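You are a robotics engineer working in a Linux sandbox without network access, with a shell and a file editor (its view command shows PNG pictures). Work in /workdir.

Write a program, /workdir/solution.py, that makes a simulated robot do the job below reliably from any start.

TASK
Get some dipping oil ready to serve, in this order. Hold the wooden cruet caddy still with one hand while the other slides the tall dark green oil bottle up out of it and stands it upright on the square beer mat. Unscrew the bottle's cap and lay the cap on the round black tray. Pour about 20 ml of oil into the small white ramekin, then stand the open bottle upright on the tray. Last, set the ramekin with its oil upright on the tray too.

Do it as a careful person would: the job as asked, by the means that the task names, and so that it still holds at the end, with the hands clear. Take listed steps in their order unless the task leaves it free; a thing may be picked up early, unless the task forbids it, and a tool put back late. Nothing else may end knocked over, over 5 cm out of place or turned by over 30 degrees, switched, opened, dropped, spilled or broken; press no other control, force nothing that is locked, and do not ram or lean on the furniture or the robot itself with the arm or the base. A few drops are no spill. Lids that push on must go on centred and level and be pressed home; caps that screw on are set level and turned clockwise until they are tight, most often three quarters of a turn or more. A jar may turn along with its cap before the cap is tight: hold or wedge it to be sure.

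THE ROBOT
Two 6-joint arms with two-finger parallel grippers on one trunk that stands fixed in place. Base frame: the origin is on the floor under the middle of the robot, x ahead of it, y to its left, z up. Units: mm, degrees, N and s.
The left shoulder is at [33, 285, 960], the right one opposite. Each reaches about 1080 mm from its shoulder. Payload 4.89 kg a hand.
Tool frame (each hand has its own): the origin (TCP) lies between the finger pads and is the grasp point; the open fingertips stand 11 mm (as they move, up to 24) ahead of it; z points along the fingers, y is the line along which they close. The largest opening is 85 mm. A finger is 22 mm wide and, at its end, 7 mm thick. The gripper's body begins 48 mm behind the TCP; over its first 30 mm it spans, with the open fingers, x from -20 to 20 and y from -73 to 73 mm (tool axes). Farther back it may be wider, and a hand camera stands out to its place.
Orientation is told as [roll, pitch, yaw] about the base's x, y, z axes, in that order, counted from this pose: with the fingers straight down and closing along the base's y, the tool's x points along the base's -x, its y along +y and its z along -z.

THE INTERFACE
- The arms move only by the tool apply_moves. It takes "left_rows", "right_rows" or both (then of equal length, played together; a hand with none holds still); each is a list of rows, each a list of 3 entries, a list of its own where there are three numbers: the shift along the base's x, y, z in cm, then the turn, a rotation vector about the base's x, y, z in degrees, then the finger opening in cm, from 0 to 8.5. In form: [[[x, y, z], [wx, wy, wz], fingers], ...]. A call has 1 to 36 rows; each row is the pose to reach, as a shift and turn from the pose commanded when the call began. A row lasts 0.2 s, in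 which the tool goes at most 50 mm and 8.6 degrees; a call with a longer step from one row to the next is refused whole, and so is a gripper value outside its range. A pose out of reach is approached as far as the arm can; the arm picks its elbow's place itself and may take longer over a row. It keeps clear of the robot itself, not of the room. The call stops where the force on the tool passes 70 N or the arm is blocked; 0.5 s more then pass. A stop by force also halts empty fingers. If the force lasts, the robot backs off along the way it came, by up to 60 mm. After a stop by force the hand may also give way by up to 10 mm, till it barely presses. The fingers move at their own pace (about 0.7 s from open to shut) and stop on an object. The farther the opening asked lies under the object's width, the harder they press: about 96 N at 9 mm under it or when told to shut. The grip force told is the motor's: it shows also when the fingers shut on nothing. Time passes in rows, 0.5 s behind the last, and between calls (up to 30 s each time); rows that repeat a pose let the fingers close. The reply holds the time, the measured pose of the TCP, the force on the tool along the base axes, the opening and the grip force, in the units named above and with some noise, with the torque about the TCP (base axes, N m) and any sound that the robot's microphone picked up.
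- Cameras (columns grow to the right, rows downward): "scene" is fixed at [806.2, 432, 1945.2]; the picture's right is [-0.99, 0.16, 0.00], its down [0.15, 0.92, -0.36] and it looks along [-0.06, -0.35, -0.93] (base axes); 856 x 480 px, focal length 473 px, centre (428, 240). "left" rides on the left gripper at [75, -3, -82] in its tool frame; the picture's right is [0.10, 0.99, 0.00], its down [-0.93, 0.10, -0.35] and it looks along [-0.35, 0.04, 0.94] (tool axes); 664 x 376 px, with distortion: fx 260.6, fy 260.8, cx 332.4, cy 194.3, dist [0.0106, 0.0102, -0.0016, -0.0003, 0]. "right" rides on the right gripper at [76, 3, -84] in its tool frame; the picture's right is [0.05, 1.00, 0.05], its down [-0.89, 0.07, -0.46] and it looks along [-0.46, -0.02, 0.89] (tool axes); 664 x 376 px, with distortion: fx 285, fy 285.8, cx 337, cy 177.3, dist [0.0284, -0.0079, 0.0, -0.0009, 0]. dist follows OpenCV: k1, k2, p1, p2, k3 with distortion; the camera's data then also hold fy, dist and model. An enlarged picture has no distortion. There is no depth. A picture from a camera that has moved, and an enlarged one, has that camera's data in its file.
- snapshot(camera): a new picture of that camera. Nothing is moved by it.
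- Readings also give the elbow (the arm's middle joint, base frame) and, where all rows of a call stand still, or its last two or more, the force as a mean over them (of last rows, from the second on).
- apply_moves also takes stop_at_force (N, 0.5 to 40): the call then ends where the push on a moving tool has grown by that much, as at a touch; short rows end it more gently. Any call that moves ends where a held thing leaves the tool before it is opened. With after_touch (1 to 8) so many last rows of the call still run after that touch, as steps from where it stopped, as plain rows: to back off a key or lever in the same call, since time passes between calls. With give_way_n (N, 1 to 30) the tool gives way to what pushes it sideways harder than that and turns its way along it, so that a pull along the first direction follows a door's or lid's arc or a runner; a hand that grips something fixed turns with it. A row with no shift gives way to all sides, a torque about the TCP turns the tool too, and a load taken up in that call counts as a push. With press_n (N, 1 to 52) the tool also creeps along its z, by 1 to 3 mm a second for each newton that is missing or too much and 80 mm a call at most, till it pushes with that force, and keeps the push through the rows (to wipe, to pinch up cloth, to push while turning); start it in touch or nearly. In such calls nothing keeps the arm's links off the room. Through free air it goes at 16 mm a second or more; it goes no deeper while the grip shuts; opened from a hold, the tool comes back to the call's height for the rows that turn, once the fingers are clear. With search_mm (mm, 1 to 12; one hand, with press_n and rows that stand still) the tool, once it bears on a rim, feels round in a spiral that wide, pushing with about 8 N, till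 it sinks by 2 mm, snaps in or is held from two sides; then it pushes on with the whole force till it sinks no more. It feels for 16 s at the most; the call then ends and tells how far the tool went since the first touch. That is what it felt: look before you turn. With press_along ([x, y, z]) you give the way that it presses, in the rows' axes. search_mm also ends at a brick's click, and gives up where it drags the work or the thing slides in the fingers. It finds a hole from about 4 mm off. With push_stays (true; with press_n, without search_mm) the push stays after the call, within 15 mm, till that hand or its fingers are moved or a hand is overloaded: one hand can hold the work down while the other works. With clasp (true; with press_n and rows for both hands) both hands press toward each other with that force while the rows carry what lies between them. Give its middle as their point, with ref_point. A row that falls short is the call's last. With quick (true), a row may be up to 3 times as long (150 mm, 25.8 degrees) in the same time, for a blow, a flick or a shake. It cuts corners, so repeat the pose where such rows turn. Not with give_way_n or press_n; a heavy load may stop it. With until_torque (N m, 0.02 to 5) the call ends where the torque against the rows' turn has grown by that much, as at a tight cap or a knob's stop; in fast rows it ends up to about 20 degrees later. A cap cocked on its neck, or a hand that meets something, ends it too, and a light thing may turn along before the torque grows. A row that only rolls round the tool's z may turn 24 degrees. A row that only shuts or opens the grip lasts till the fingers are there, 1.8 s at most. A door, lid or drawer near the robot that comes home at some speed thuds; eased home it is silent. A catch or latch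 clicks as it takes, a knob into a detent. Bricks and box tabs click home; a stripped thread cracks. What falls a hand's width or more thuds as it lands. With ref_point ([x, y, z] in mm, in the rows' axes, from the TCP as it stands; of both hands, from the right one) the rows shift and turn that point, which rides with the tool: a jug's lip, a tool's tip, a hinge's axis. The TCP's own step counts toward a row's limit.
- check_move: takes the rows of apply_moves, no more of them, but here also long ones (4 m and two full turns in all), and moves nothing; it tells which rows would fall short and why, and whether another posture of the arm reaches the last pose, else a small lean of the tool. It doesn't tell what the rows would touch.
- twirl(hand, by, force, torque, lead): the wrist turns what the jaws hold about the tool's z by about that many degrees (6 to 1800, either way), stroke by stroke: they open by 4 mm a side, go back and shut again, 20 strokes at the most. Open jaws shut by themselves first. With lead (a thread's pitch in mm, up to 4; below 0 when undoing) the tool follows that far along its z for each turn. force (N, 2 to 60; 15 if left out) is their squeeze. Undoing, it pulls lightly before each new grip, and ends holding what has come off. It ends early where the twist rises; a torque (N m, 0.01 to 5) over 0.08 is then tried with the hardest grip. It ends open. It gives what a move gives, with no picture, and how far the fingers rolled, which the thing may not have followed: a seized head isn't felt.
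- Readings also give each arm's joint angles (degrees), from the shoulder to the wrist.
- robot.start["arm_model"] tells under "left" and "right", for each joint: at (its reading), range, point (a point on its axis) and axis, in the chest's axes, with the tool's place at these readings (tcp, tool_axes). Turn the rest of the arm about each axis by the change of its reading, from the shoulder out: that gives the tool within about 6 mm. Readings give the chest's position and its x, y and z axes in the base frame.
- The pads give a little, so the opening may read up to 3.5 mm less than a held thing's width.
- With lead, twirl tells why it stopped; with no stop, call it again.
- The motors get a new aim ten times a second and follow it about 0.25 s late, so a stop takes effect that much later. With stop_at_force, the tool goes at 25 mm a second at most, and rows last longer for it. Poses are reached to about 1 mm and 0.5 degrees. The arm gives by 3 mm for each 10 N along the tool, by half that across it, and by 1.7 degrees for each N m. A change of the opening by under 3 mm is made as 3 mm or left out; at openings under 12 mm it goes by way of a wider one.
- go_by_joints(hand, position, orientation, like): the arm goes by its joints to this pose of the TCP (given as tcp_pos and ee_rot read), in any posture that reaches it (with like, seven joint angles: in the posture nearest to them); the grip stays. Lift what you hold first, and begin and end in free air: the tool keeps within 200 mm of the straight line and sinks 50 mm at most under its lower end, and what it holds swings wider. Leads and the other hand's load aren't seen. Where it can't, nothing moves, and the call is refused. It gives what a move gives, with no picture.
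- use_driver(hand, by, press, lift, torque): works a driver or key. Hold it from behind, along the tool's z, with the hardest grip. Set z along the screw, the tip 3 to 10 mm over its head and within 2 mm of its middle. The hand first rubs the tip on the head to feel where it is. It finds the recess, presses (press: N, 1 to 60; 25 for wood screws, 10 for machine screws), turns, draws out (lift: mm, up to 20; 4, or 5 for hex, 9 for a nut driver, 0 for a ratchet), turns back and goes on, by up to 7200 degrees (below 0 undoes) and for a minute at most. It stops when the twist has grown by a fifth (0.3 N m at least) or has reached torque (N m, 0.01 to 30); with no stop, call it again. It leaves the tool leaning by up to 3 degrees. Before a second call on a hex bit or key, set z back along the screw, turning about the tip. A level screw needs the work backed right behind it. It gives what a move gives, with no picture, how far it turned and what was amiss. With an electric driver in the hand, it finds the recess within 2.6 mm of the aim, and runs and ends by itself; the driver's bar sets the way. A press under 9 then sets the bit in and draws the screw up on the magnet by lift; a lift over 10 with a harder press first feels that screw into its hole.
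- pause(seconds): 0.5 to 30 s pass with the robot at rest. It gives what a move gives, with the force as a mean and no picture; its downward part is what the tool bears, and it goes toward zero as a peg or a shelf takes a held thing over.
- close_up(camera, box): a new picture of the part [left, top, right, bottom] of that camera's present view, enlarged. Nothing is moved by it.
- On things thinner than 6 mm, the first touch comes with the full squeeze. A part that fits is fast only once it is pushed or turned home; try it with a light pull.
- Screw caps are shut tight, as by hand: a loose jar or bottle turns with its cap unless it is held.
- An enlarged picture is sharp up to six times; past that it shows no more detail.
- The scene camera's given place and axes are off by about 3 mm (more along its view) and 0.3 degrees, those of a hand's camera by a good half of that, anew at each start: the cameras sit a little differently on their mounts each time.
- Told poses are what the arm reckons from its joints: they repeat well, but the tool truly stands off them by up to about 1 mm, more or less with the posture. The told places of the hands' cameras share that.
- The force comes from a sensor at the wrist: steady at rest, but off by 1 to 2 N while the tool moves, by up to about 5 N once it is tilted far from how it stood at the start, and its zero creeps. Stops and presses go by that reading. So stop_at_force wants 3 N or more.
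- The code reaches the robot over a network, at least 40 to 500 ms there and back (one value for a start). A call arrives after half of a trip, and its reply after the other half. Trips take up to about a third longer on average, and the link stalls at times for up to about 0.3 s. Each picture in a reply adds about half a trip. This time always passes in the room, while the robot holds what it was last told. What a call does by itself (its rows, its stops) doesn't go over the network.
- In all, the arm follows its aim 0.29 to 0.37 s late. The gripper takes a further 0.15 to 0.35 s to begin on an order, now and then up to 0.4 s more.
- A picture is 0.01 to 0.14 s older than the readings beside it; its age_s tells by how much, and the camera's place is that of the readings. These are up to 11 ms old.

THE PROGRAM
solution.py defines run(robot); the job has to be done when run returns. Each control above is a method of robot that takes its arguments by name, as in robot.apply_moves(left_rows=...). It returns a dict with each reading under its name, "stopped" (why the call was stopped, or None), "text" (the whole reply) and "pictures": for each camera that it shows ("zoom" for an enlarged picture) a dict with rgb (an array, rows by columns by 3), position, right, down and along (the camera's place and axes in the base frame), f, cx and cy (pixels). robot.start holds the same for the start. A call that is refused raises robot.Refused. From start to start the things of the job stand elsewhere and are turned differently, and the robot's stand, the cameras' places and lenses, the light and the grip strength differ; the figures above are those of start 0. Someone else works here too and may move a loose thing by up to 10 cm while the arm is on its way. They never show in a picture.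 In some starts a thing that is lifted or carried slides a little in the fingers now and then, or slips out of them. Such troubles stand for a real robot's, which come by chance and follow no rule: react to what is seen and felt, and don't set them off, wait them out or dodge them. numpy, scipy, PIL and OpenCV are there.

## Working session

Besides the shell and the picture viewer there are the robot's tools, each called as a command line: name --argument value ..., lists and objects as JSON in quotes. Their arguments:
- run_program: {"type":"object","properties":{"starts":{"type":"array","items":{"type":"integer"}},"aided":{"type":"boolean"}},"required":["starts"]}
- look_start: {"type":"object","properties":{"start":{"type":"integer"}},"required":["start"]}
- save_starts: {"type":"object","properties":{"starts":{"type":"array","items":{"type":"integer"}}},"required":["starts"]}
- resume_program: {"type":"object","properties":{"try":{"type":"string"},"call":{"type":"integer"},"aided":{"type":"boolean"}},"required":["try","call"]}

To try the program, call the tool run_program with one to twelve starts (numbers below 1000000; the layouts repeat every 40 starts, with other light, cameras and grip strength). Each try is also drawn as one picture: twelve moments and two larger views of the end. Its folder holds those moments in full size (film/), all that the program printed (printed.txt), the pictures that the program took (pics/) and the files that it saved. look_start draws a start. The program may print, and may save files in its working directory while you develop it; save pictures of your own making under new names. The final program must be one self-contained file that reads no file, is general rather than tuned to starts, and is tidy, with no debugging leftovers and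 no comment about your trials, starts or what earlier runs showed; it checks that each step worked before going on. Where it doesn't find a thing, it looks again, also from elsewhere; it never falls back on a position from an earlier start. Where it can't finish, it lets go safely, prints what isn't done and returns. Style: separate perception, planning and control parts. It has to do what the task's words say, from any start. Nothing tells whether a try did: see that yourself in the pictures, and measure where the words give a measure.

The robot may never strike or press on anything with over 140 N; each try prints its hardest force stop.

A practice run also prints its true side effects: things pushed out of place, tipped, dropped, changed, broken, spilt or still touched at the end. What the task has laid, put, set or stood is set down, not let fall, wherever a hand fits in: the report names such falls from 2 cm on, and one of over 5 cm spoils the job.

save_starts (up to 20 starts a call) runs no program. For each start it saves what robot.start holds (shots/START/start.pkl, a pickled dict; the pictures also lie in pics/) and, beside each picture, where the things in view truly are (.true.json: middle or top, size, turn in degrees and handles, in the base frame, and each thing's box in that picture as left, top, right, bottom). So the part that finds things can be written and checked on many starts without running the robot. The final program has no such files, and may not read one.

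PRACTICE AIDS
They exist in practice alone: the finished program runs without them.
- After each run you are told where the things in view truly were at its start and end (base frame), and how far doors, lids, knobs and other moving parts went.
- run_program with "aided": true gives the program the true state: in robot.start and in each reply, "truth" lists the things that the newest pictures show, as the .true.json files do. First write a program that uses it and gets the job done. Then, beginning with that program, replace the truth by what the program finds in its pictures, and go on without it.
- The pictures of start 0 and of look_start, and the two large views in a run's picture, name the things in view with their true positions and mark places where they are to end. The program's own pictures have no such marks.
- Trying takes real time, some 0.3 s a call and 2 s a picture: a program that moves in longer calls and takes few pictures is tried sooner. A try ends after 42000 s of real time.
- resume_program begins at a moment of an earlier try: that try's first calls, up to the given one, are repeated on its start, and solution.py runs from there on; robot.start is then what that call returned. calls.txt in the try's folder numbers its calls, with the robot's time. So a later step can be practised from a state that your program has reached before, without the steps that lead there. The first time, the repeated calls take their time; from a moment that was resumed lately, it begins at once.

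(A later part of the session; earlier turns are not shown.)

```bash
cd /workdir; cat parts/00_base.py parts/05_model.py
```

```text
"""Get dipping oil ready to serve with a two-armed robot.

The file has five parts: geometry, perception (outlines of the things fitted to
the pictures), planning (kinematics, clearances, grasps and paths), control
(the calls to the robot) and the job itself.  Lengths are in mm, angles in
degrees, and poses are 4 x 4 matrices in the base frame.
"""
from copy import copy
from dataclasses import dataclass, replace
from functools import cached_property
from itertools import chain, product

import cv2
import numpy as np
from scipy.linalg import block_diag
from scipy.spatial import ConvexHull, cKDTree
from scipy.spatial.distance import cdist
from scipy.spatial.transform import Rotation

HANDS = ("left", "right")
OTHER = {"left": "right", "right": "left"}
EX, EY, EZ = np.eye(3)

# Nominal shapes.  A thing's frame has its origin in the middle of its foot.
BOTTLE_PROFILE = np.array([(0, 27), (160, 27), (222, 11), (313, 11)], float)   # height, radius
BOTTLE_HEIGHT, COLLAR_RADIUS = 313.0, 14.5
CAP_RADIUS, CAP_HEIGHT, CAP_TOP = 14.0, 22.0, 316.0
CADDY_HALF = np.array([80.0, 83.0])
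CADDY_WALL, CADDY_FLOOR, CADDY_BOARD = 82.0, 8.0, 7.0
ROD_RADIUS = 4.5
HANDLE_HALF = np.array([(79, 82), (81, 270), (77, 285), (51, 341), (41, 358),
                        (28, 371), (14, 378), (0, 380.5)])                     # y, z
RAMEKIN_RADIUS, RAMEKIN_HEIGHT, RAMEKIN_BEAD = 45.3, 46.0, 2.5
MAT_HALF, MAT_THICKNESS = 50.0, 1.7
TRAY_RADIUS, TRAY_RIM, TRAY_FLOOR = 175.0, 24.0, 5.0
USUAL_TABLE_HEIGHT = 745.0      # where the search begins; the cameras tell the true one


class Failure(Exception):
    """A step could not be done."""


# =============================================================================
# Geometry
# =============================================================================

def norm(v):
    return np.linalg.norm(v, axis=-1)


def unit(v):
    v = np.asarray(v, float)
    return v / np.maximum(norm(v), 1e-9)[..., None]


def wrap(angle):
    return (angle + 180.0) % 360.0 - 180.0


def heading(angle):
    """Level unit vector(s) at an azimuth."""
    a = np.radians(angle)
    return np.stack([np.cos(a), np.sin(a), np.zeros_like(a)], -1)


def azimuth(v):
    return np.degrees(np.arctan2(v[..., 1], v[..., 0]))


def angle_between(a, b):
    return np.degrees(np.arccos(np.clip(np.sum(unit(a) * unit(b), -1), -1, 1)))


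def frame(position=(0, 0, 0), axes=np.eye(3)):
    position, axes = np.asarray(position, float), np.asarray(axes, float)
    pose = np.zeros(np.broadcast_shapes(position.shape[:-1], axes.shape[:-2]) + (4, 4))
    pose[..., :3, :3], pose[..., :3, 3], pose[..., 3, 3] = axes, position, 1.0
    return pose


def turn(axis, angle):
    """Pose(s) that turn about an axis through the origin."""
    vector = np.asarray(axis, float) * np.asarray(angle, float)[..., None]
    axes = Rotation.from_rotvec(vector.reshape(-1, 3), degrees=True).as_matrix()
    return frame(axes=axes.reshape(vector.shape + (3,)))


def slide(axis, distance):
    """Pose(s) that shift along an axis."""
    return frame(np.asarray(axis, float) * np.asarray(distance, float)[..., None])


def upright(position, yaw=0.0):
    return frame(position) @ turn(EZ, yaw)


def origin(pose):
    return pose[..., :3, 3]


def yaw_of(pose):
    return azimuth(pose[..., :3, 0])


def inverse(pose):
    return np.linalg.inv(pose)


def rotate(pose, vectors):
    return vectors @ np.swapaxes(pose[..., :3, :3], -1, -2)


def transform(pose, points):
    """Points (M, 3) as pose(s) (..., 4, 4) place them: (..., M, 3)."""
    return rotate(pose, points) + origin(pose)[..., None, :]


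def turn_between(a, b):
    """Rotation vector, in base axes, that takes pose a to pose(s) b."""
    return Rotation.from_matrix(b[..., :3, :3] @ a[:3, :3].T).as_rotvec(degrees=True)


def blend(a, b, shares):
    """Poses at these shares of the straight way from a to b."""
    return frame(origin(a) + shares[:, None] * (origin(b) - origin(a)), (turn(turn_between(a, b), shares) @ a)[:, :3, :3])


def line(poses, step=10.0, step_angle=3.0):
    """Poses along straight legs through the given ones, both ends included."""
    path = [poses[0][None]]
    for a, b in zip(poses[:-1], poses[1:]):
        count = np.ceil(max(norm(origin(b) - origin(a)) / step, norm(turn_between(a, b)) / step_angle, 1e-6))
        path.append(blend(a, b, np.arange(1, count + 1) / count))
    return np.concatenate(path)


def resample(corners, step):
    """Evenly spaced points of a polyline, and its directions there."""
    corners = np.asarray(corners, float)
    legs = np.diff(corners, axis=0)
    run = np.r_[0, np.cumsum(norm(legs))]
    count = max(1, round(run[-1] / step))
    at = (np.arange(count) + 0.5) * run[-1] / count
    points = np.stack([np.interp(at, run, column) for column in corners.T], -1)
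    return points, unit(legs)[np.searchsorted(run, at) - 1]


def ring(radius, height, count):
    """Points of a level circle, anticlockwise, and its directions there."""
    angles = (np.arange(count) + 0.5) * 360.0 / count
    return radius * heading(angles) + height * EZ, heading(angles + 90.0)


def rectangle(half_x, half_y, height):
    return [(sx * half_x, sy * half_y, height)
            for sx, sy in ((1, -1), (1, 1), (-1, 1), (-1, -1), (1, -1))]


def grid(*ranges):
    return np.stack(np.meshgrid(*ranges, indexing="ij"), -1).reshape(-1, len(ranges)).astype(float)


def spread(half, step):
    """Multiples of step that cover -half .. half."""
    count = int(np.ceil(half / step - 0.5))
    return step * np.arange(-count, count + 1)


def handle_curve():
    side = np.vstack([HANDLE_HALF, HANDLE_HALF[-2::-1] * (-1, 1)])
    return np.c_[np.zeros(len(side)), side]


# =============================================================================
# Models of the robot and the things, as balls (x, y, z, radius)
# =============================================================================

GRAIN = 4.5
NO_BALLS = np.zeros((0, 4))
FINGERS_DOWN = np.diag([-1.0, 1.0, -1.0, 1.0])


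def balls_at(points, radius):
    points = np.asarray(points, float)
    return np.concatenate([points, np.broadcast_to(radius, points.shape[:-1])[..., None]], -1)


def placed(pose, balls):
    return balls_at(transform(pose, balls[:, :3]), balls[:, 3])


def bottle_solid():
    heights = np.r_[27.0:220.0:14.0, 226.0:290.0:9.0]
    return np.vstack([balls_at(heights[:, None] * EZ, np.interp(heights, *BOTTLE_PROFILE.T)),
                      balls_at([294.0 * EZ, 304.0 * EZ], 15.5), balls_at(ring(22.5, GRAIN, 10)[0], GRAIN)])


def caddy_solid():
    walls = [resample(rectangle(*(CADDY_HALF - 4.0), height), 7.0)[0]
             for height in np.arange(CADDY_WALL - 4.0, 0.0, -9.0)]
    return np.vstack([balls_at(np.vstack(walls + [resample(handle_curve(), 4.0)[0]]), GRAIN),
                      balls_at(grid([40], [-42, 42], [50, 76]), 22.0)])


SOLIDS = {"bottle": bottle_solid(), "caddy": caddy_solid(), "mat": NO_BALLS,
          "cap": balls_at([CAP_HEIGHT / 2 * EZ], 16.0),
          "tray": balls_at(ring(TRAY_RADIUS - GRAIN, TRAY_RIM - GRAIN, 150)[0], GRAIN),
          "ramekin": balls_at(np.vstack([ring(40.5, height, 26)[0] for height in (5, 24, 41.5)]), GRAIN)}
FOOTPRINTS = {"bottle": ring(27.0, 0, 12)[0], "cap": ring(CAP_RADIUS, 0, 8)[0],
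              "ramekin": ring(RAMEKIN_RADIUS, 0, 16)[0], "tray": ring(TRAY_RADIUS, 0, 36)[0],
              "mat": np.array(rectangle(MAT_HALF, MAT_HALF, 0)), "caddy": np.array(rectangle(*CADDY_HALF, 0))}


def gripper_balls(opening):
    """The gripper with its camera, in the tool frame."""
    half, tip = opening / 2, 26.0 - 13.0 * (opening / 85.0) ** 2.7
    side = np.vstack([balls_at(grid([-6.5, 6.5], [half + 3.5], tip - np.array([4, 13, 23, 33])), GRAIN),
                      balls_at([(0, half + 10, tip - 44), (0, half + 16, tip - 60)], [12.0, 14.0]),
                      balls_at([(0, 16 + 0.5 * half, -50), (0, 44 + 0.22 * half, -72), (0, 18, -74)], 20.0),
                      balls_at([(82, 12, -98), (-42, 6, -100)], 23.0)])
    return np.vstack([side, side * (1, -1, 1, 1), balls_at([(55, 0, -125)], 24.0),
                      balls_at(grid([0], [0], [-112, -145, -180, -215, -255]), [38, 40, 40, 42, 52])])


def tool_axes(yaw, pitch, roll=0.0):
    """The tool pointing along an azimuth and down by pitch; unrolled, its camera is underneath."""
    return turn(EZ, yaw) @ turn(EY, np.asarray(pitch) - 90.0) @ FINGERS_DOWN @ turn(EZ, roll)


def tool_pose(reply, hand):
    axes = Rotation.from_euler("xyz", reply[hand + "_ee_rot"], degrees=True).as_matrix()
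    return frame(reply[hand + "_tcp_pos"], axes) @ FINGERS_DOWN


class Arm:
    """Inverse kinematics of an arm in the posture it starts in: elbow up, wrist unflipped."""

    def __init__(self, hand, start):
        model = start["arm_model"][hand]
        base, _, _, elbow, wrist, bend, centre = np.array(model["point"], float)
        across = np.array(model["axis"][1])
        self.sign = np.sign(model["axis"][0][2])
        self.base = base + start["chest position"]
        self.offset = abs((bend - base) @ across)
        self.upper, self.fore = (norm(np.cross(link, across)) for link in (elbow - base, wrist - elbow))
        self.link = abs((centre - bend) @ model["axis"][5])
        self.tool = (model["tcp"] - bend) @ np.array(model["tool_axes"][2])
        self.limits = np.delete(np.array(model["range"], float), 2, 0) + (4.0, -4.0)
        self.limits[2, 0], self.limits[4, 0] = 10.0, 12.0
        self.mount = inverse(tool_pose(start, hand)) @ View(hand, start["pictures"][hand]).pose

    def posture(self, poses):
        """Joint angles (..., 6) for tool poses, and the balls of the links (..., M, 4)."""
        x, z = poses[..., :3, 0], poses[..., :3, 2]
        centre = origin(poses) - self.tool * z - self.base
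        out = np.sqrt(np.maximum(norm(centre[..., :2]) ** 2 - self.offset ** 2, 1.0))
        swing = azimuth(centre) - self.sign * np.degrees(np.arctan2(self.offset, out))
        ahead, inward = heading(swing), self.sign * heading(swing + 90.0)
        dip = np.arctan2(-np.sum(z * ahead, -1), -z[..., 2])
        link = np.cos(dip)[..., None] * ahead - np.sin(dip)[..., None] * EZ
        out, up = out - self.link * np.cos(dip), centre[..., 2] + self.link * np.sin(dip)
        bend = np.arccos(np.clip((out ** 2 + up ** 2 - self.upper ** 2 - self.fore ** 2)
                                 / (2 * self.upper * self.fore), -1, 1))
        lean = np.arctan2(out, up) - np.arctan2(self.fore * np.sin(bend), self.upper + self.fore * np.cos(bend))
        roll = np.arctan2(self.sign * np.sum(np.cross(x, link) * z, -1), -np.sum(x * link, -1))
        angles = np.stack([self.sign * swing, np.degrees(lean), np.degrees(bend),
                           wrap(np.degrees(lean + bend - dip) - 100.0) + 100.0,
                           angle_between(z, inward), np.degrees(roll)], -1)

        elbow = self.upper * (np.sin(lean)[..., None] * ahead + np.cos(lean)[..., None] * EZ)
        wrist = out[..., None] * ahead + up[..., None] * EZ
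        parts = [(elbow, 62.0), (wrist - 8.0 * inward, 52.0), (wrist + 65.0 * inward, 44.0),
                 (wrist + self.offset * inward - 12.0 * link, 52.0), (wrist + self.offset * inward + 45.0 * link, 44.0)]
        parts += [(elbow + share * (wrist - elbow), 46.0) for share in np.arange(1, 8) / 8]
        parts += [(share * elbow + 150.0 * inward, 70.0) for share in (0.25, 0.5, 0.75, 1.0)]
        points, radii = zip(*parts)
        return angles, balls_at(self.base + np.stack(points, -2), radii)

    def leeway(self, angles):
        """Degrees to the nearest joint limit; below zero the pose is out of reach."""
        return np.minimum(angles - self.limits[:, 0], self.limits[:, 1] - angles).min(-1)


class World:
    """What is known of the room and the robot."""

    def __init__(self, start):
        self.arms = {hand: Arm(hand, start) for hand in HANDS}
        self.tools, self.openings = {}, {}
        self.poses = {}             # thing -> pose
        self.held = {}              # hand -> (thing, tool pose in the thing's frame)
        self.dropped = set()        # things that have to be found and taken up again
        self.capped = True
        self.table_z = None
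        self.table = None           # points known to lie on the table
        self.middle = None          # of the things, as they stood at first
        self.sides = None           # least and greatest y at which there is surely no wall
        self.clutter = NO_BALLS
        self.update(start)

    def update(self, reply):
        for hand in HANDS:
            self.tools[hand], self.openings[hand] = tool_pose(reply, hand), max(reply[hand + "_grip_width"], 0.0)
        for hand, (name, grip) in self.held.items():
            if name != "caddy":
                self.poses[name] = self.tools[hand] @ inverse(grip)

    def outline_work(self):
        """Takes the table and the free room around it from where the things stand."""
        corners = np.vstack([self.footprint(name) for name in self.poses])
        nearest, ends = corners[corners[:, 0].argmin()], corners[corners[:, 1].argsort()[[0, -1]]]
        ends[:, 0] = np.minimum(ends[:, 0], nearest[0] + 0.14 * np.abs(ends[:, 1] - nearest[1]))
        self.table = np.vstack([corners, ends])     # its near edge is about square to the robot
        self.middle = np.mean([self.position(name) for name in self.poses], 0)
        self.sides = min(self.middle[1] - 610.0, ends[0, 1] - 150.0), max(self.middle[1] + 610.0, ends[1, 1] + 150.0)

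    def note_obstacle(self, hand, way):
        """Marks the room just ahead of an arm that was blocked on a way as taken."""
        at = norm(origin(way - self.tools[hand])).argmin()
        now, before, after = self.arms[hand].posture(np.array([self.tools[hand], *way.take([at - 1, at + 1], 0, mode="clip")]))[1]
        marks = now[:, :3] + unit((after - before)[:, :3]) * (now[:, 3:] + GRAIN)
        self.clutter = np.vstack([self.clutter, balls_at(marks[marks[:, 0] > 300.0], GRAIN)])

    def parts(self, name):
        return ("bottle", "cap") if self.capped and name in ("bottle", "cap") else (name,)

    def riders(self, name):
        """The things that stand on or in a thing."""
        return [other for other in ("bottle", "cap", "ramekin")
                if name in ("caddy", "tray") and other in self.poses and not self.holder(other)
                and outside_hull(self.footprint(name), self.position(other)) < 0]

    def set_pose(self, name, pose):
        if norm(transform(pose, FOOTPRINTS[name]) - self.footprint(name)).max() > 10.0:
            for rider in self.riders(name):
                self.poses[rider] = frame(origin(pose @ inverse(self.poses[name]) @ self.poses[rider]))
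        self.poses[name] = pose
        if self.holder(name):
            self.attach(self.holder(name), name)

    def attach(self, hand, name):
        self.held[hand] = name, inverse(self.poses[name]) @ self.tools[hand]

    def let_go(self, hand):
        """Takes what a hand held to stand upright straight under where it was."""
        if hand in self.held:
            name, grip = self.held.pop(hand)
            pose = self.tools[hand] @ inverse(grip)
            height = self.table_z if name == "caddy" else self.ground(origin(pose))
            self.set_pose(name, upright((*origin(pose)[:2], height), yaw_of(pose)))

    def ground(self, position):
        floors = {"caddy": CADDY_FLOOR, "tray": TRAY_FLOOR, "mat": MAT_THICKNESS}
        return self.table_z + sum(floor for name, floor in floors.items() if outside_hull(self.footprint(name), position) < 0)

    def imagine(self, name, pose):
        """The world as it would be with a thing set down and both hands free."""
        later = copy(self)
        later.poses, later.held = dict(self.poses), {}
        later.set_pose(name, pose)
        return later

    def holder(self, name):
        return next((hand for hand, (held, _) in self.held.items() if held == name), None)

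    def position(self, name):
        return origin(self.poses[name])

    def footprint(self, name):
        return transform(self.poses[name], FOOTPRINTS[name])

    def bottle_in_caddy(self):
        x, y, z = origin(inverse(self.poses["caddy"]) @ self.poses["bottle"])
        return max(abs(x), abs(y)) < CADDY_HALF[0] and z < CADDY_WALL

    def gear(self, hand):
        """The gripper and its load, in the tool frame."""
        balls = gripper_balls(self.openings[hand])
        if hand in self.held:
            name, grip = self.held[hand]
            balls = np.vstack([balls, placed(inverse(grip), SOLIDS[name])])
        return balls

    def arm_balls(self, hand):
        tool = self.tools[hand]
        return np.vstack([self.arms[hand].posture(tool)[1], placed(tool, gripper_balls(self.openings[hand]))])

    def thing_balls(self, without=()):
        return np.vstack([NO_BALLS] + [placed(pose, SOLIDS[name])
                                       for name, pose in self.poses.items() if name not in without])
```

```bash
cd /workdir; cat parts/20_plan.py | head -330
```

```text
# =============================================================================
# Planning
# =============================================================================

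FAR = 45.0                  # clearances are not told apart beyond this
LEAST_CLEARANCE, ROUTE_CLEARANCE, ARM_GAP, LINK_PADDING = 2.0, 22.0, 16.0, 6.0
ROOM_START = 350.0          # from here on ahead, the arms keep between the sides of the work
MAX_OVERREACH = 90.0        # or, where they have to, go this far past them
MAX_JOINT_STEP = 30.0
LIFT = 36.0
ROW_TIME = 0.2


def joint_steps(angles):
    return np.abs(np.diff(angles, axis=-2, prepend=angles[..., :1, :])).max(-1)


class Space:
    """The room as one arm has to move in it; others are the balls of the other arm."""

    def __init__(self, world, hand, without=(), others=None):
        if others is None:
            others = world.arm_balls(OTHER[hand]) if OTHER[hand] in world.held else NO_BALLS
        load = world.held.get(hand, ())[:1]
        balls = np.vstack([world.thing_balls((*without, *load)), world.clutter, others + (0, 0, 0, ARM_GAP)])
        fine = balls[:, 3] <= GRAIN
        self.fine, self.coarse = cKDTree(balls[fine, :3]), balls[~fine]
        self.world, self.hand, self.arm = world, hand, world.arms[hand]

    def distance(self, balls):
        """The gap between each of the balls and the nearest obstacle on the table."""
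        points, radii = balls[..., :3].reshape(-1, 3), balls[..., 3].ravel()
        gaps = self.fine.query(points, distance_upper_bound=FAR + 55.0)[0] - GRAIN
        for first in range(0, len(points) if len(self.coarse) else 0, 4000):
            part = slice(first, first + 4000)
            gaps[part] = np.minimum(gaps[part], (cdist(points[part], self.coarse[:, :3]) - self.coarse[:, 3]).min(1))
        return np.minimum(gaps - radii, FAR).reshape(balls.shape[:-1])

    def sweep(self, poses, gear):
        """The balls of the arm and its gear at tool poses."""
        return np.concatenate([self.arm.posture(poses)[1] + (0, 0, 0, LINK_PADDING), placed(poses, gear)], -2)

    def clearance(self, poses, gear):
        """The least gap to the table and the things at tool poses, and how far the arm is past the work's sides."""
        balls, (low, high) = self.sweep(poses, gear), self.world.sides
        x, y, z, radius = np.moveaxis(balls, -1, 0)
        gaps = np.minimum(self.distance(balls), np.maximum(z - self.world.table_z - 3.0, ROOM_START - x) - radius)
        return gaps.min(-1), (np.minimum(np.maximum(low - y, y - high), x - ROOM_START) + radius).max(-1, initial=0.0)

    def leeway(self, paths):
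        """The least leeway of the joints along paths (..., N, 4, 4); below zero where they jump."""
        angles = self.arm.posture(paths)[0]
        return np.where(joint_steps(angles) < MAX_JOINT_STEP, self.arm.leeway(angles), -1.0).min(-1)

    def rate(self, paths, gear, merits=0.0):
        """Adds to the merits of paths (K, N, 4, 4) for room and ease; -inf if they cannot be followed."""
        leeway = self.leeway(paths)
        merits = np.where(leeway > 0, merits + np.interp(leeway, (0, 12, 45), (0, 9, 15)), -np.inf)
        alive = np.isfinite(merits)
        if alive.any():
            room, overreach = self.clearance(paths[alive], gear)
            merits[alive] += np.interp(room.min(-1), (LEAST_CLEARANCE, 12, FAR), (4, 24, 36), left=-np.inf)
            merits[alive] -= np.interp(overreach.max(-1), (0, MAX_OVERREACH), (0, 30), right=np.inf)
        return merits


class Router:
    """Finds a clear way between two tool poses; a load never leans more than it does at the ends."""

    def __init__(self, space, start, goal, gear):
        self.space, self.ends, self.gear = space, np.array([start, goal]), gear
        room, overreach = space.clearance(self.ends, gear)
        self.end_room, self.overreach = room - 2.5, overreach.max() + 1.0
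        self.end_leeway = min(space.leeway(self.ends[:, None]).min() - 1.0, 0.0)
        self.chance = np.random.default_rng(0)

    def advance(self, a, b):
        """The poses of the straight way from a to b as far as it is clear, and whether all of it is."""
        path = line([a, b], 12.0, 3.5)
        angles = self.space.arm.posture(path)[0]
        good = (self.space.arm.leeway(angles) > self.end_leeway) & (joint_steps(angles) < MAX_JOINT_STEP)
        apart = norm(origin(path)[:, None] - origin(self.ends))
        needed = np.minimum((self.end_room + 0.12 * apart).min(-1), ROUTE_CLEARANCE)
        for first in range(0, len(path), 12):
            part = slice(first, first + 12)
            room, overreach = self.space.clearance(path[part], self.gear)
            good[part] &= (room >= needed[part]) & (overreach < self.overreach)
            if not good[part].all():
                return path[:max(good.argmin() - 1, 1)], False
        return path, True

    def grow(self, tree, target):
        """Extends a tree, a list of (pose, parent), toward a pose; returns the new branch and whether it got there."""
        marks = np.array([0 * EZ, -200.0 * EZ, 100.0 * EX])
        gaps = norm(transform(np.array([pose for pose, _ in tree]), marks) - transform(target, marks)).sum(-1)
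        node = tree[gaps.argmin()]
        path, arrived = self.advance(node[0], target)
        if len(path) > 1:
            node = (path[-1], node)
            tree.append(node)
        branch = []
        while node:
            branch.append(node[0])
            node = node[1]
        return branch, arrived

    def straighten(self, way):
        for _ in range(3):
            fine, way = line(way[::-1], 50.0, 15.0), [way[-1]]
            while len(fine) > 1:
                reached = next((i for i in range(len(fine) - 1, 1, -1) if self.advance(fine[0], fine[i])[1]), 1)
                way, fine = way + [fine[reached]], fine[reached:]
        return np.array(way[::-1])

    def find(self):
        """Waypoints, from random trees that grow from both ends, ever wider and higher."""
        if self.advance(*self.ends)[1]:
            return self.ends
        trees = [[(end, None)] for end in self.ends]
        for count in range(1500):
            self.overreach = max(self.overreach, np.interp(count, (100, 700), (0, MAX_OVERREACH)))
            scatter, height = min(70.0 + 0.5 * count, 200.0), min(40.0 + 2.0 * count, 480.0)
            via = blend(*self.ends, self.chance.uniform(-0.25, 1.25, 1).clip(0, 1))[0]
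            shift = (*self.chance.normal(0, scatter, 2) * self.chance.uniform(0.1, 1.2), self.chance.uniform(0, height))
            spin = self.chance.normal(0, scatter / 7 if count % 5 else scatter / 2)
            via = frame(origin(via) + shift, (turn(EZ, spin) @ via)[:3, :3])
            first, _ = self.grow(trees[count % 2], via)
            second, joined = self.grow(trees[1 - count % 2], first[0])
            if joined:
                way = first[::-1] + second[1:]
                return self.straighten(way[::-1] if count % 2 else way)
        raise Failure(f"the {self.space.hand} hand finds no clear way")


@dataclass
class Grip:
    """A way to hold a thing: the tool's pose in the thing's frame, and the fingers open and shut."""
    thing: str
    pose: np.ndarray
    opening: float
    width: float
    reach: float = 65.0     # length of the straight way in

    @property
    def gear(self):
        return np.vstack([gripper_balls(self.width), placed(inverse(self.pose), SOLIDS[self.thing])])


def pinch(point, yaw, pitch, depth):
    """The tool pose that has a point between its pads, depth ahead of the TCP."""
    return frame(point) @ tool_axes(yaw, pitch) @ slide(EZ, -depth)


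NECK_GRIPS = [Grip("bottle", pinch(height * EZ, 0, pitch, 8), 46.0, 22.0)
              for height, pitch in product((238, 255, 270), (20, 30))]
BODY_GRIPS = [Grip("bottle", pinch(120 * EZ, 0, 25, 3), 85.0, 54.0, 75.0)]
RIM_GRIPS = [Grip("ramekin", pinch((0, 42.0 * side, RAMEKIN_HEIGHT - 10), 0, pitch, 14), 32.0, 8.0, 50.0)
             for side, pitch in product((1, -1), (44, 55, 72))]
CAP_GRIP = Grip("cap", pinch(CAP_HEIGHT * EZ, 0, 90, 4), 54.0, 28.0, 50.0)
GRIPS = {"bottle": NECK_GRIPS[2:4] + BODY_GRIPS, "ramekin": RIM_GRIPS, "cap": [CAP_GRIP]}
POST_GRIPS = [Grip("caddy", pinch((0, 80.0 * side, height), yaw, pitch, 13), 34.0, 2 * ROD_RADIUS, 55.0)
              for side, height, pitch, yaw in product((1, -1), (125, 170, 220), (20, 38), range(0, 360, 10))]
WALL_GRIPS = [Grip("caddy", pinch(point, azimuth(way * along), pitch, 15), 27.0, CADDY_BOARD, 45.0)
              for point, along in zip(*resample(rectangle(*(CADDY_HALF - CADDY_BOARD / 2), CADDY_WALL - 7), 22.0))
              for way, pitch in product((1, -1), (36, 48, 65))]


@dataclass
class Stance:
    """How a hand takes a thing or sets it down: the path begins at the grip and lifts the thing clear."""
    merit: float
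    hand: str
    grip: Grip
    path: np.ndarray

    @property
    def way_in(self):
        return way_in(self.path[0], self.grip.reach)

    @property
    def place(self):
        return self.path[0] @ inverse(self.grip.pose)

    def moved(self, change):
        return replace(self, path=change @ self.path)

    def sweep(self, space):
        return np.vstack([*space.sweep(self.way_in[::2], gripper_balls(self.grip.opening)),
                          *space.sweep(line(self.path, 30.0, 8.0), self.grip.gear)])


def way_in(poses, reach):
    return poses[..., None, :, :] @ slide(EZ, np.linspace(-reach, 0.0, 7))


def best(options, wanted):
    """The option with the highest merit."""
    choice = max(options, key=lambda option: option.merit, default=None)
    if choice is None:
        raise Failure("no way was found to " + wanted)
    return choice


def ranked(options):
    return sorted(options, key=lambda option: -option.merit)


def stances(space, grip, positions, step=10.0):
    """All ways to hold a round thing that stands upright at one of the positions."""
    poses = (frame(np.reshape(positions, (-1, 1, 3))) @ turn(EZ, np.arange(-150.0, 150.1, step)) @ grip.pose)
    poses = poses.reshape(-1, 4, 4)
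    poses = poses[space.leeway(poses[:, None]) > 0]
    lifts = slide(EZ, (0.0, LIFT)) @ poses[:, None]
    merits = space.rate(lifts[:, 1:], grip.gear, space.rate(way_in(poses, grip.reach)[:, ::2], gripper_balls(grip.opening)))
    return [Stance(merit / 2, space.hand, grip, lift) for merit, lift in zip(merits, lifts) if np.isfinite(merit)]


def favour_direct(space, start, ends):
    """The stances, with less merit for those that the load cannot be carried straight to."""
    paths = np.array([blend(start, end.path[-1], np.linspace(0.1, 0.9, 9)) for end in ends])
    blocked = np.isinf(space.rate(paths, ends[0].grip.gear + (0, 0, 0, 16.0))) if ends else []
    return [replace(end, merit=end.merit - 10.0 * detour) for end, detour in zip(ends, blocked)]


def carrying(world, hand, grips, positions):
    """Ways to take a thing from where it is with a grip that can also set it down at one of the positions."""
    name = grips[0].thing
    space, options = Space(world, hand, [name]), []
    for grip in grips:
        takes = ranked(stances(space, grip, world.position(name), 5.0))
        ends = favour_direct(space, takes[0].path[-1], stances(space, grip, positions, 25.0)) if takes else []
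        if ends:
            end = max(stance.merit for stance in ends)
            options += [replace(take, merit=min(take.merit, end) + 0.2 * take.merit) for take in takes]
    return options


def extractions(world, hand):
    """Ways to draw the bottle out of the caddy: straight up, or leaning to pass under the handle."""
    space, foot = Space(world, hand, ["bottle"]), world.position("bottle")
    through = world.poses["caddy"][:3, 0]
    yaws, options = np.arange(-120.0, 120.1, 5.0), []
    for grip in NECK_GRIPS:
        ends = mat_stances(space, grip)
        safety = 0.1 * (origin(grip.pose)[2] - 255.0)      # the collar ends a slide
        poses = upright(foot, yaws) @ grip.pose
        merits = space.rate(way_in(poses, grip.reach), gripper_balls(grip.opening))
        alive = np.isfinite(merits) & bool(ends)
        free_part = SOLIDS["bottle"][SOLIDS["bottle"][:, 2] > 130.0]
        gear = np.vstack([gripper_balls(grip.width), placed(inverse(grip.pose), free_part)])
        for lean, away in ((0, -heading(yaws[alive])), (0, -through), (13, through), (18, through)):
            tip = frame(foot + 8.0 * EZ) @ turn(np.cross(EZ, through), lean) @ frame(-foot)
            rise = line([np.eye(4), tip, slide(EZ, 98.0) @ tip]) @ poses[alive, None]
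            leave = frame(np.linspace(10.0, 90.0, 9)[:, None] * away[..., None, :]) @ rise[:, -1:]
            rated = space.rate(leave, grip.gear, space.rate(rise, gear, merits[alive]))
            options += [Stance((merit + max(end.merit for end in ends)) / 4 + safety - 0.3 * lean, hand, grip, path)
                        for merit, path in zip(rated, np.concatenate([rise, leave], 1)) if np.isfinite(merit)]
    return options


def hold_merits(world, hand, grips, others=NO_BALLS, merits=0.0):
    """Adds to the merits of grips of one kind on the caddy; others are the balls of the other arm."""
    poses, alone = world.poses["caddy"] @ np.array([grip.pose for grip in grips]), Space(world, hand, others=NO_BALLS)
    merits = alone.rate(way_in(poses, grips[0].reach)[:, ::2], gripper_balls(grips[0].opening), 2 * merits)
    return Space(world, hand, ["caddy"], others).rate(poses[:, None], gripper_balls(grips[0].width), merits) / 2


def caddy_holds(world, hand, grips, others):
    return [Stance(merit, hand, grip, world.poses["caddy"] @ grip.pose[None])
            for merit, grip in zip(hold_merits(world, hand, grips, others), grips) if np.isfinite(merit)]


def steadying_holds(world):
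    """The holds on the caddy that leave the other hand a way to bring the bottle to the mat."""
    options = []
    for hand in HANDS:
        space, tried = Space(world, hand, ["bottle"]), []
        for take in ranked(extractions(world, hand)):
            wrist = origin(take.path[0] @ slide(EZ, -200.0))
            if len(tried) < 4 and all(norm(wrist - other) > 45.0 for other in tried):
                tried.append(wrist)
                end = best(mat_stances(space, take.grip), "reach the mat")
                sweep = np.vstack([take.sweep(space), end.sweep(space)])
                options += [replace(hold, merit=(hold.merit + 3 * take.merit) / 4 - 4.0 * (hand == tray_hand(world)))
                            for hold in caddy_holds(world, OTHER[hand], POST_GRIPS, sweep)
                            or caddy_holds(world, OTHER[hand], WALL_GRIPS, sweep)]
    return options


def caddy_slides(world, goal, gap=14.0):
    """Ways to slide the caddy to a pose, held by its wall, that keep a gap from the other things."""
    track = blend(world.poses["caddy"], goal, np.linspace(0.0, 1.0, 7))
    border = transform(track, resample(FOOTPRINTS["caddy"], 8.0)[0])
    gaps = np.min([outside_hull(world.footprint(name), border) for name in ("mat", "tray", "ramekin")]
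                  + [cKDTree(world.clutter[:, :2]).query(border[..., :2])[0]], (0, 2))
    if gaps.min() < min(gaps[0] - 1.0, gap) or outside_hull(world.table, origin(goal)) > -45.0:
        return []
    options = []
    for hand in HANDS:
        paths = track @ np.array([grip.pose for grip in WALL_GRIPS])[:, None]
        merits = np.where(Space(world, hand).leeway(paths) > 0, 0.0, -np.inf)
        for pose in track:
            merits = hold_merits(world.imagine("caddy", pose), hand, WALL_GRIPS, merits=merits)
        options += [Stance(merit, hand, grip, path)
                    for merit, grip, path in zip(merits, WALL_GRIPS, paths) if np.isfinite(merit)]
    return options


def plan_caddy_place(world):
    """The least turn and shift of the caddy that brings it and the bottle within reach of both hands."""
    caddy = world.poses["caddy"]
    nearer = azimuth(world.arms[OTHER[tray_hand(world)]].base - origin(caddy))
    shifts = [0 * EX] + [length * heading(nearer + aside) for length, aside in product((35, 70, 105, 140), (-70, -35, 0, 35))]
    for shift, angle in sorted(product(shifts, spread(75.0, 15.0)), key=lambda move: norm(move[0]) + 0.6 * abs(move[1])):
        goal = frame(shift) @ caddy @ turn(EZ, angle)
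        slid = world.imagine("caddy", goal)
        if (caddy_slides(world, goal) and any(hold.merit > 36.0 for hold in steadying_holds(slid))
                and caddy_returns(slid.imagine("bottle", frame(mat_spots(world)[0])), caddy)):
            return goal
    raise Failure("no way was found to hold the caddy and draw out the bottle")


def caddy_returns(world, home):
    """Ways to slide the caddy back, as near to its first pose as it will go."""
    goals = blend(home, world.poses["caddy"], np.linspace(0.0, 0.3, 7))
    return next(filter(None, (caddy_slides(world, goal, 6.0) for goal in goals if in_place(goal, home))), [])


def in_place(pose, home, slack=1.0):
    change = inverse(home) @ pose
```

```bash
cd /workdir; cat parts/20_plan.py | tail -n +331; cat parts/30_control.py
```

```text
    return norm(origin(change)) < 25.0 * slack and abs(yaw_of(change)) < 15.0 * slack


def vacant(world, name, positions, gap, support=None):
    """The positions at which a thing would keep a gap from the other things."""
    radius, keep = norm(FOOTPRINTS[name]).max(), np.ones(len(positions), bool)
    for other in set(world.poses) - {name, support}:
        keep &= outside_hull(world.footprint(other), positions) > radius + gap
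    return positions[keep & (cKDTree(world.clutter[:, :2]).query(positions[:, :2])[0] > radius + gap)]


def mat_spots(world):
    return world.position("mat") + np.vstack([MAT_THICKNESS * EZ, ring(13.0, MAT_THICKNESS, 7)[0]])


def mat_stances(space, grip):
    """Ways to stand the bottle on the mat, off its middle only for the sake of reach."""
    spots = mat_spots(space.world)
    return stances(space, grip, spots[:1], 5.0) or stances(space, grip, spots[1:], 5.0)


def tray_room(world, name):
    """How far from the tray's middle a thing may be, standing on its flat floor."""
    return TRAY_RADIUS * norm(world.poses["tray"][:3, 0]) - norm(FOOTPRINTS[name]).max() - 16.0


def tray_spots(world, name):
    room = tray_room(world, name) - 22.0
    positions = np.vstack([ring(room, TRAY_FLOOR, 18)[0], ring(room / 2, TRAY_FLOOR, 7)[0]]) + world.position("tray")
    return vacant(world, name, positions, 22.0, "tray")


def table_spots(world, name):
    """The free places on the table that both arms reach most easily."""
    positions = grid(TABLE_X[::4], TABLE_Y[::4], [world.table_z])
    positions = positions[outside_hull(world.table, positions) < -norm(FOOTPRINTS[name]).max()]
    positions = vacant(world, name, positions, 18.0)
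    stretch = np.max([norm(positions - arm.base) for arm in world.arms.values()], 0)
    return positions[np.argsort(stretch)[:60:2]]


def tray_hand(world):
    return min(HANDS, key=lambda hand: norm(world.position("tray") - world.arms[hand].base))


def ramekin_prospect(world):
    """The merit of the best way to get the ramekin onto the tray, straight or by passing it on."""
    spots, grips = tray_spots(world, "ramekin")[::2], RIM_GRIPS[::3]
    merits = [way.merit for hand in HANDS for way in carrying(world, hand, grips, spots)]
    space = Space(world, tray_hand(world), ["ramekin"])
    return max(merits or [end.merit - 10.0 for grip in grips for end in stances(space, grip, spots, 25.0)], default=-100.0)


def plan_tray_place(world, hand, grip):
    """Where to set a thing on the tray so that there is still a way to set down the ramekin."""
    space, options = Space(world, hand), []
    ends = favour_direct(space, world.tools[hand], stances(space, grip, tray_spots(world, grip.thing), 12.0))
    for end in ranked(replace(end, merit=end.merit - 0.01 * norm(origin(end.path[0] - world.tools[hand]))) for end in ends):
        if grip.thing == "ramekin":
            return end
        if len(options) < 6 and all(norm(origin(end.place - other.place)) > 70.0 for other in options):
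            options.append(replace(end, merit=end.merit + ramekin_prospect(world.imagine(grip.thing, end.place))))
    return best(options, f"set the {grip.thing} on the tray")


def plan_relay(world, hand, grip, next_hand, grips):
    """Where to set a thing down on the table for the next hand to take it with one of the grips."""
    options = []
    giver, taker = Space(world, hand), Space(world, next_hand, [grip.thing], NO_BALLS)
    for spot in table_spots(world, grip.thing):
        takes = [take.merit for other in grips for take in stances(taker, other, spot, 20.0)]
        options += [Stance(min(give.merit, max(takes)) + 0.2 * give.merit, hand, grip, give.path)
                    for give in stances(giver, grip, spot) if takes]
    return best(options, f"pass on the {grip.thing}")


def plan_resting_place(world, hand, grip):
    """Where a thing is most easily set down, on the table or the tray."""
    space, spots = Space(world, hand), np.vstack([table_spots(world, grip.thing), tray_spots(world, grip.thing)])
    return best(favour_direct(space, world.tools[hand], stances(space, grip, spots, 15.0)), f"set down the {grip.thing}")


def over_cap(bottle, yaw):
    """The tool pose(s) that grip the cap of a bottle."""
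    return bottle @ upright((CAP_TOP - CAP_HEIGHT) * EZ, yaw - yaw_of(bottle)) @ CAP_GRIP.pose


def cap_stances(space, bottle):
    """Ways to take hold of the cap with room for the wrist to go round."""
    poses = over_cap(bottle, np.arange(-180.0, 180.0, 10.0))
    pose = poses[np.abs(space.arm.posture(poses)[0][:, 5]).argmin()]
    gear = np.vstack(placed(turn(EZ, np.arange(0.0, 360.0, 45.0)), gripper_balls(CAP_GRIP.opening)))
    merit = space.rate(way_in(pose, CAP_GRIP.reach)[None, ::6], gear)[0]
    return [Stance(merit, space.hand, CAP_GRIP, way_in(pose, LIFT)[::-6])] if np.isfinite(merit) else []


def plan_unscrewing(world, hand, grip):
    """Where to hold the bottle, just over the table, for the other hand to reach its cap from above."""
    holder, opener = Space(world, hand), Space(world, OTHER[hand], ["bottle"], NO_BALLS)
    spots = grid(TABLE_X[::4], TABLE_Y[::4], [world.table_z + 30.0])
    stretch = norm((spots - opener.arm.base)[:, :2])
    spots = vacant(world, "bottle", spots[(stretch > 600.0) & (stretch < 800.0)], 15.0, "mat")
    costs = 0.15 * np.maximum(outside_hull(world.table, spots) + 20.0, 0) + 0.02 * norm(spots - holder.arm.base)
    options = []
    for index in np.argsort(costs):
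        if len(options) < 10 and cap_stances(opener, frame(spots[index])):
            poses = upright(spots[index], np.arange(-120.0, 120.1, 10.0)) @ grip.pose
            merits = holder.rate(poses[:, None], grip.gear) - costs[index]
            if np.isfinite(merits.max()):
                pose = poses[merits.argmax()]
                beside = Space(world, OTHER[hand], ["bottle"], holder.sweep(pose, gripper_balls(grip.width)))
                options += [Stance(merits.max() + stance.merit, hand, grip, pose[None])
                            for stance in cap_stances(beside, frame(spots[index]))]
    return best(options, "bring the cap within reach")


POUR_TILTS = np.arange(40.0, 105.0, 4.0)


@dataclass
class Pouring:
    """A way to pour: the tool keeps a yaw and a pitch, and rolls to one side."""
    merit: float
    hand: str
    yaw: float
    pitch: float
    side: int

    def poses(self, world, tilts):
        """Tool poses that lean the bottle by these angles with its mouth low over the ramekin."""
        bottle = inverse(world.held[self.hand][1])
        rolls = self.side * np.arange(0.0, 171.0, 2.0)
        leans = angle_between((tool_axes(self.yaw, self.pitch, rolls) @ bottle)[:, :3, 2], EZ)
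        tools = tool_axes(self.yaw, self.pitch, np.interp(tilts, leans, rolls))
        along = (tools @ bottle)[..., :3, 2]
        rise, run = along[..., 2], norm(along[..., :2])
        height = np.maximum(RAMEKIN_HEIGHT + 32.0, TRAY_RIM + 10.0 + 27.0 * run + BOTTLE_HEIGHT * rise)
        mouth = world.position("ramekin") + height[..., None] * EZ - 5.0 * unit(along * (1, 1, 0))
        return frame(mouth - origin(tools @ bottle) - BOTTLE_HEIGHT * along) @ tools


class Dosing:
    """Plans the dashes in which the oil is poured: for each the bottle leans on briefly and comes back."""

    WANTED, ENOUGH = 20.0, 18.5     # ml
    FLOW = 4.5                      # ml a second that a dash should give
    YIELD = 22.0                    # ml that one more degree lets out of the bottle when it is about level
    SWING = 7.0

    def __init__(self):
        self.oil, self.tilt = 0.0, 67.0

    @property
    def rows(self):
        """How many rows the next dash stays at its full lean."""
        return int(np.clip((self.WANTED - self.oil) / 6.0, 1, 3))

    def dash(self):
        """The bottle's lean, row by row, with a rest in which the oil settles."""
        if self.tilt > POUR_TILTS[-1]:
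            raise Failure("no more oil comes")
        return self.tilt - self.SWING * np.r_[1.0, 0.6, 0.15, [0.0] * self.rows, 0.5, [1.0] * 10]

    def note(self, oil):
        """Sets the next lean by what the last dash gave."""
        dose = max(oil - self.oil, 0.0)
        flow = dose / ((self.rows + 0.7) * ROW_TIME)
        step = np.interp(self.tilt, (60.0, 73.0, 80.0, 83.0), (7.0, 5.0, 2.0, 1.1))
        self.tilt += step if oil < 0.3 else min((dose + 2.0 * (self.FLOW - flow)) / self.YIELD, 0.5) * step
        self.oil = oil


def viewpoints(space, target, distances, elevations, width):
    """Tool poses from which the hand's camera has a clear sight of a target, with their merits."""
    distance, elevation, yaw = grid(distances, elevations, np.arange(-170.0, 180.0, 10.0)).T
    eyes = target + distance[:, None] * -tool_axes(yaw, elevation)[:, :3, 2]
    axes = tool_axes(yaw, elevation + 10.0)
    poses = frame(eyes - origin(axes @ space.arm.mount)) @ axes
    merits = space.rate(poses[:, None], gripper_balls(85.0), np.where(origin(poses)[:, 0] > ROOM_START, 0.0, -np.inf))
    alive, share = np.isfinite(merits), np.linspace(0.03, 0.9, 30)
    rays = balls_at(target + share[:, None] * (eyes[alive, None] - target), width * (1 - share))
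    merits[alive] += np.where(space.distance(rays).min(-1) > 0, -0.04 * distance[alive], -np.inf)
    return poses, merits


def plan_watch(world, pouring):
    """The pose, with its merit, from which the free hand best sees the oil rise in the ramekin."""
    poses = pouring.poses(world, POUR_TILTS[::2])
    sweep = Space(world, pouring.hand).sweep(poses, world.gear(pouring.hand))
    target = world.position("ramekin") + 8.0 * EZ
    watcher = OTHER[pouring.hand]
    sight_space = Space(world, watcher, ["ramekin", "bottle"], np.vstack(sweep[5:8]))
    views, merits = viewpoints(sight_space, target, (240, 330, 440, 580, 740), (40, 48, 56), 26.0)
    merits = Space(world, watcher, ["bottle"], np.vstack(sweep)).rate(views[:, None], gripper_balls(85.0), merits)
    body = origin(poses[6] @ inverse(world.held[pouring.hand][1])) - target
    aside = np.abs(wrap(azimuth(origin(views) - target) - azimuth(body)))
    merits += np.interp(aside, (0, 70, 125, 180), (0, 21, 21, 11))
    return views[merits.argmax()], merits.max()


def pourings(world, hand):
    """The best few ways to pour that the other hand can watch."""
    ways = [Pouring(0.0, hand, *way) for way in product(range(-130, 131, 10), (25, 35, 45, 55), (1, -1))]
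    paths = np.array([way.poses(world, POUR_TILTS) for way in ways])
    merits, options = Space(world, hand, ["ramekin"]).rate(paths, world.gear(hand)), []
    for index in np.argsort(-merits)[:np.isfinite(merits).sum()]:
        way = ways[index]
        if sum(np.isfinite(option.merit) for option in options) < 5 and not any(
                way.side == other.side and abs(way.yaw - other.yaw) < 15 for other in options):
            way.merit = merits[index] + 0.4 * plan_watch(world, way)[1]
            options.append(way)
    return [way for way in options if np.isfinite(way.merit)]


def plan_lookout(world, hand, others):
    """A pose back from the table, out of the other arm's way, from which the hand overlooks the work."""
    side = -world.arms[hand].sign
    positions = grid((420, 500), world.middle[1] + side * np.arange(140.0, 600.0, 60.0),
                     world.table_z + np.array([480.0, 600.0]))
    poses = frame(positions) @ tool_axes(azimuth(world.middle + 100.0 * EX - positions), 62.0)
    usual = np.array([500.0, 0.6 * world.middle[1] + side * 330.0, world.table_z + 480.0])
    merits = 8.0 * (norm(positions - origin(world.tools[hand])) < 10.0) - 0.03 * norm(positions - usual)
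    merits = Space(world, hand, others=others + (0, 0, 0, 25.0)).rate(poses[:, None], gripper_balls(85.0), merits)
    if not np.isfinite(merits.max()):
        raise Failure(f"the {hand} hand finds no place to wait")
    return poses[merits.argmax()]


# =============================================================================
# Control
# =============================================================================

MAX_ROWS, ROW_SHIFT, ROW_TURN, OPEN = 36, 48.0, 8.2, 85.0


def eased(waypoints, step, step_angle):
    """Poses along the legs between waypoints that start and end each leg slowly."""
    poses = []
    for leg in zip(waypoints[:-1], waypoints[1:]):
        fine, at = line(leg, step / 4, step_angle / 4), 0
        while at < len(fine) - 1:
            at += min(4, 1 + at, (len(fine) - at) // 2)
            poses.append(fine[at])
    return np.array(poses)


class Hands:
    """Moves the hands and keeps the world's picture of them up to date."""

    def __init__(self, robot, world):
        self.robot, self.world, self.reply = robot, world, robot.start
        self.fingers = {hand: OPEN for hand in HANDS}
        self.grips = {}     # hand -> grip, from its way in until it has drawn back

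    def call(self, control, **arguments):
        self.reply = getattr(self.robot, control)(**arguments)
        self.world.update(self.reply)
        for hand, (name, _) in list(self.world.held.items()):
            if self.world.openings[hand] < max(0.35 * self.grips[hand].width, self.fingers[hand] + 1.0):
                self.world.let_go(hand)
                self.world.dropped.add(name)
                raise Failure(f"the {name} slipped out of the {hand} hand")
        return self.reply["stopped"]

    def play(self, hand, poses, **options):
        """Sends a hand through poses, one to a row; returns why it stopped early, if it did."""
        poses = line([self.world.tools[hand], *poses], ROW_SHIFT, ROW_TURN)[1:]
        for first in range(0, len(poses), MAX_ROWS):
            here, part = self.world.tools[hand], poses[first:first + MAX_ROWS]
            rows = [[(shift / 10).tolist(), spin.tolist(), self.fingers[hand] / 10]
                    for shift, spin in zip(origin(part) - origin(here), turn_between(here, part))]
            stopped = self.call("apply_moves", **{hand + "_rows": rows}, **options)
            if stopped:
                return stopped
        return None

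    def follow(self, hand, poses, **options):
        stopped = self.play(hand, poses, **options)
        here = self.world.tools[hand]
        if norm(origin(here) - origin(poses[-1])) > 6.0 or norm(turn_between(here, poses[-1])) > 3.5:
            raise Failure(f"the {hand} hand did not arrive ({stopped or 'it fell short'})")

    def trace(self, hand, path, step=10.0, rest=0, **options):
        """Follows a path closely, from where the hand is, and rests at its end for some rows."""
        fine = line([self.world.tools[hand], *path], step / 8, 0.5)
        self.follow(hand, [*fine[::-8][::-1], *[fine[-1]] * rest], **options)

    def travel(self, hand, goal, opening=None):
        """Takes a hand to a pose by a clear way."""
        world = self.world
        gear = world.gear(hand)
        if opening is not None:
            self.fingers[hand] = min(opening, self.fingers[hand])
            gear = np.vstack([gear, gripper_balls(opening)]) if opening > world.openings[hand] else gripper_balls(opening)
        space = Space(world, hand, others=world.arm_balls(OTHER[hand]))
        poses = eased(Router(space, world.tools[hand], goal, gear).find(), *((32.0, 6.0) if hand in world.held else (44.0, 7.5)))
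        try:
            self.follow(hand, poses)
        finally:
            if "blocked" in (self.reply["stopped"] or ""):
                world.note_obstacle(hand, poses)
        if opening is not None and opening > self.fingers[hand]:
            self.set_fingers(hand, opening)

    def set_fingers(self, hand, opening):
        self.fingers[hand] = opening
        self.play(hand, [self.world.tools[hand]] * 2)

    def reach_in(self, stance, force):
        self.grips[stance.hand] = stance.grip
        self.trace(stance.hand, stance.way_in[::6], 5.0, stop_at_force=force)

    def close(self, hand):
        grip = self.grips[hand]
        self.set_fingers(hand, 0.0)
        if not -4.5 < self.world.openings[hand] - grip.width < 4.0:
            raise Failure(f"the {hand} hand missed the {grip.thing}")
        self.hold(hand)

    def hold(self, hand):
        self.world.held[hand] = self.grips[hand].thing, self.grips[hand].pose
        self.world.dropped.discard(self.grips[hand].thing)
        self.world.update(self.reply)

    def note_slide(self, hand, pose):
        self.grips[hand] = replace(self.grips[hand], pose=inverse(pose) @ self.world.tools[hand])
        self.hold(hand)

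    def lower(self, hand, drop):
        """Lowers a load that is expected to land after drop until it is felt to; returns how much sooner it did."""
        name, floor, last = self.grips[hand].thing, origin(self.world.tools[hand])[2] - drop, np.inf
        for _ in range(4):
            left = origin(self.world.tools[hand])[2] - floor
            heights = np.r_[np.arange(left - 4.0, 8.0, -4.0), np.arange(min(left - 1.5, 8.0), -32.0, -1.5)]
            if not self.play(hand, slide(EZ, heights - left) @ self.world.tools[hand], stop_at_force=4.0):
                break
            left = origin(self.world.tools[hand])[2] - floor
            if left < 6.0 or last - left < 2.0:
                self.note_slide(hand, slide(EZ, -left) @ self.world.poses[name])
                return left
            last = left
        raise Failure(f"the {name} did not land")

    def release(self, hand):
        """Opens the fingers and draws the hand straight back."""
        grip = self.grips.pop(hand)
        self.world.let_go(hand)
        self.set_fingers(hand, grip.opening)
        self.trace(hand, [self.world.tools[hand] @ slide(EZ, -grip.reach)], 14.0)

    def unscrew(self, hand):
        """Turns the cap between the fingers until it comes off; tells whether it did."""
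        for _ in range(3):
            self.call("twirl", hand=hand, by=-900.0, force=30.0, torque=2.5, lead=-3.0)
            holding = self.world.openings[hand] < CAP_GRIP.width + 1.5
            self.fingers[hand] = CAP_GRIP.width + (-5.0 if holding else 8.0)
            if holding:
                return self.world.openings[hand] > CAP_GRIP.width - 4.5
        return False
```

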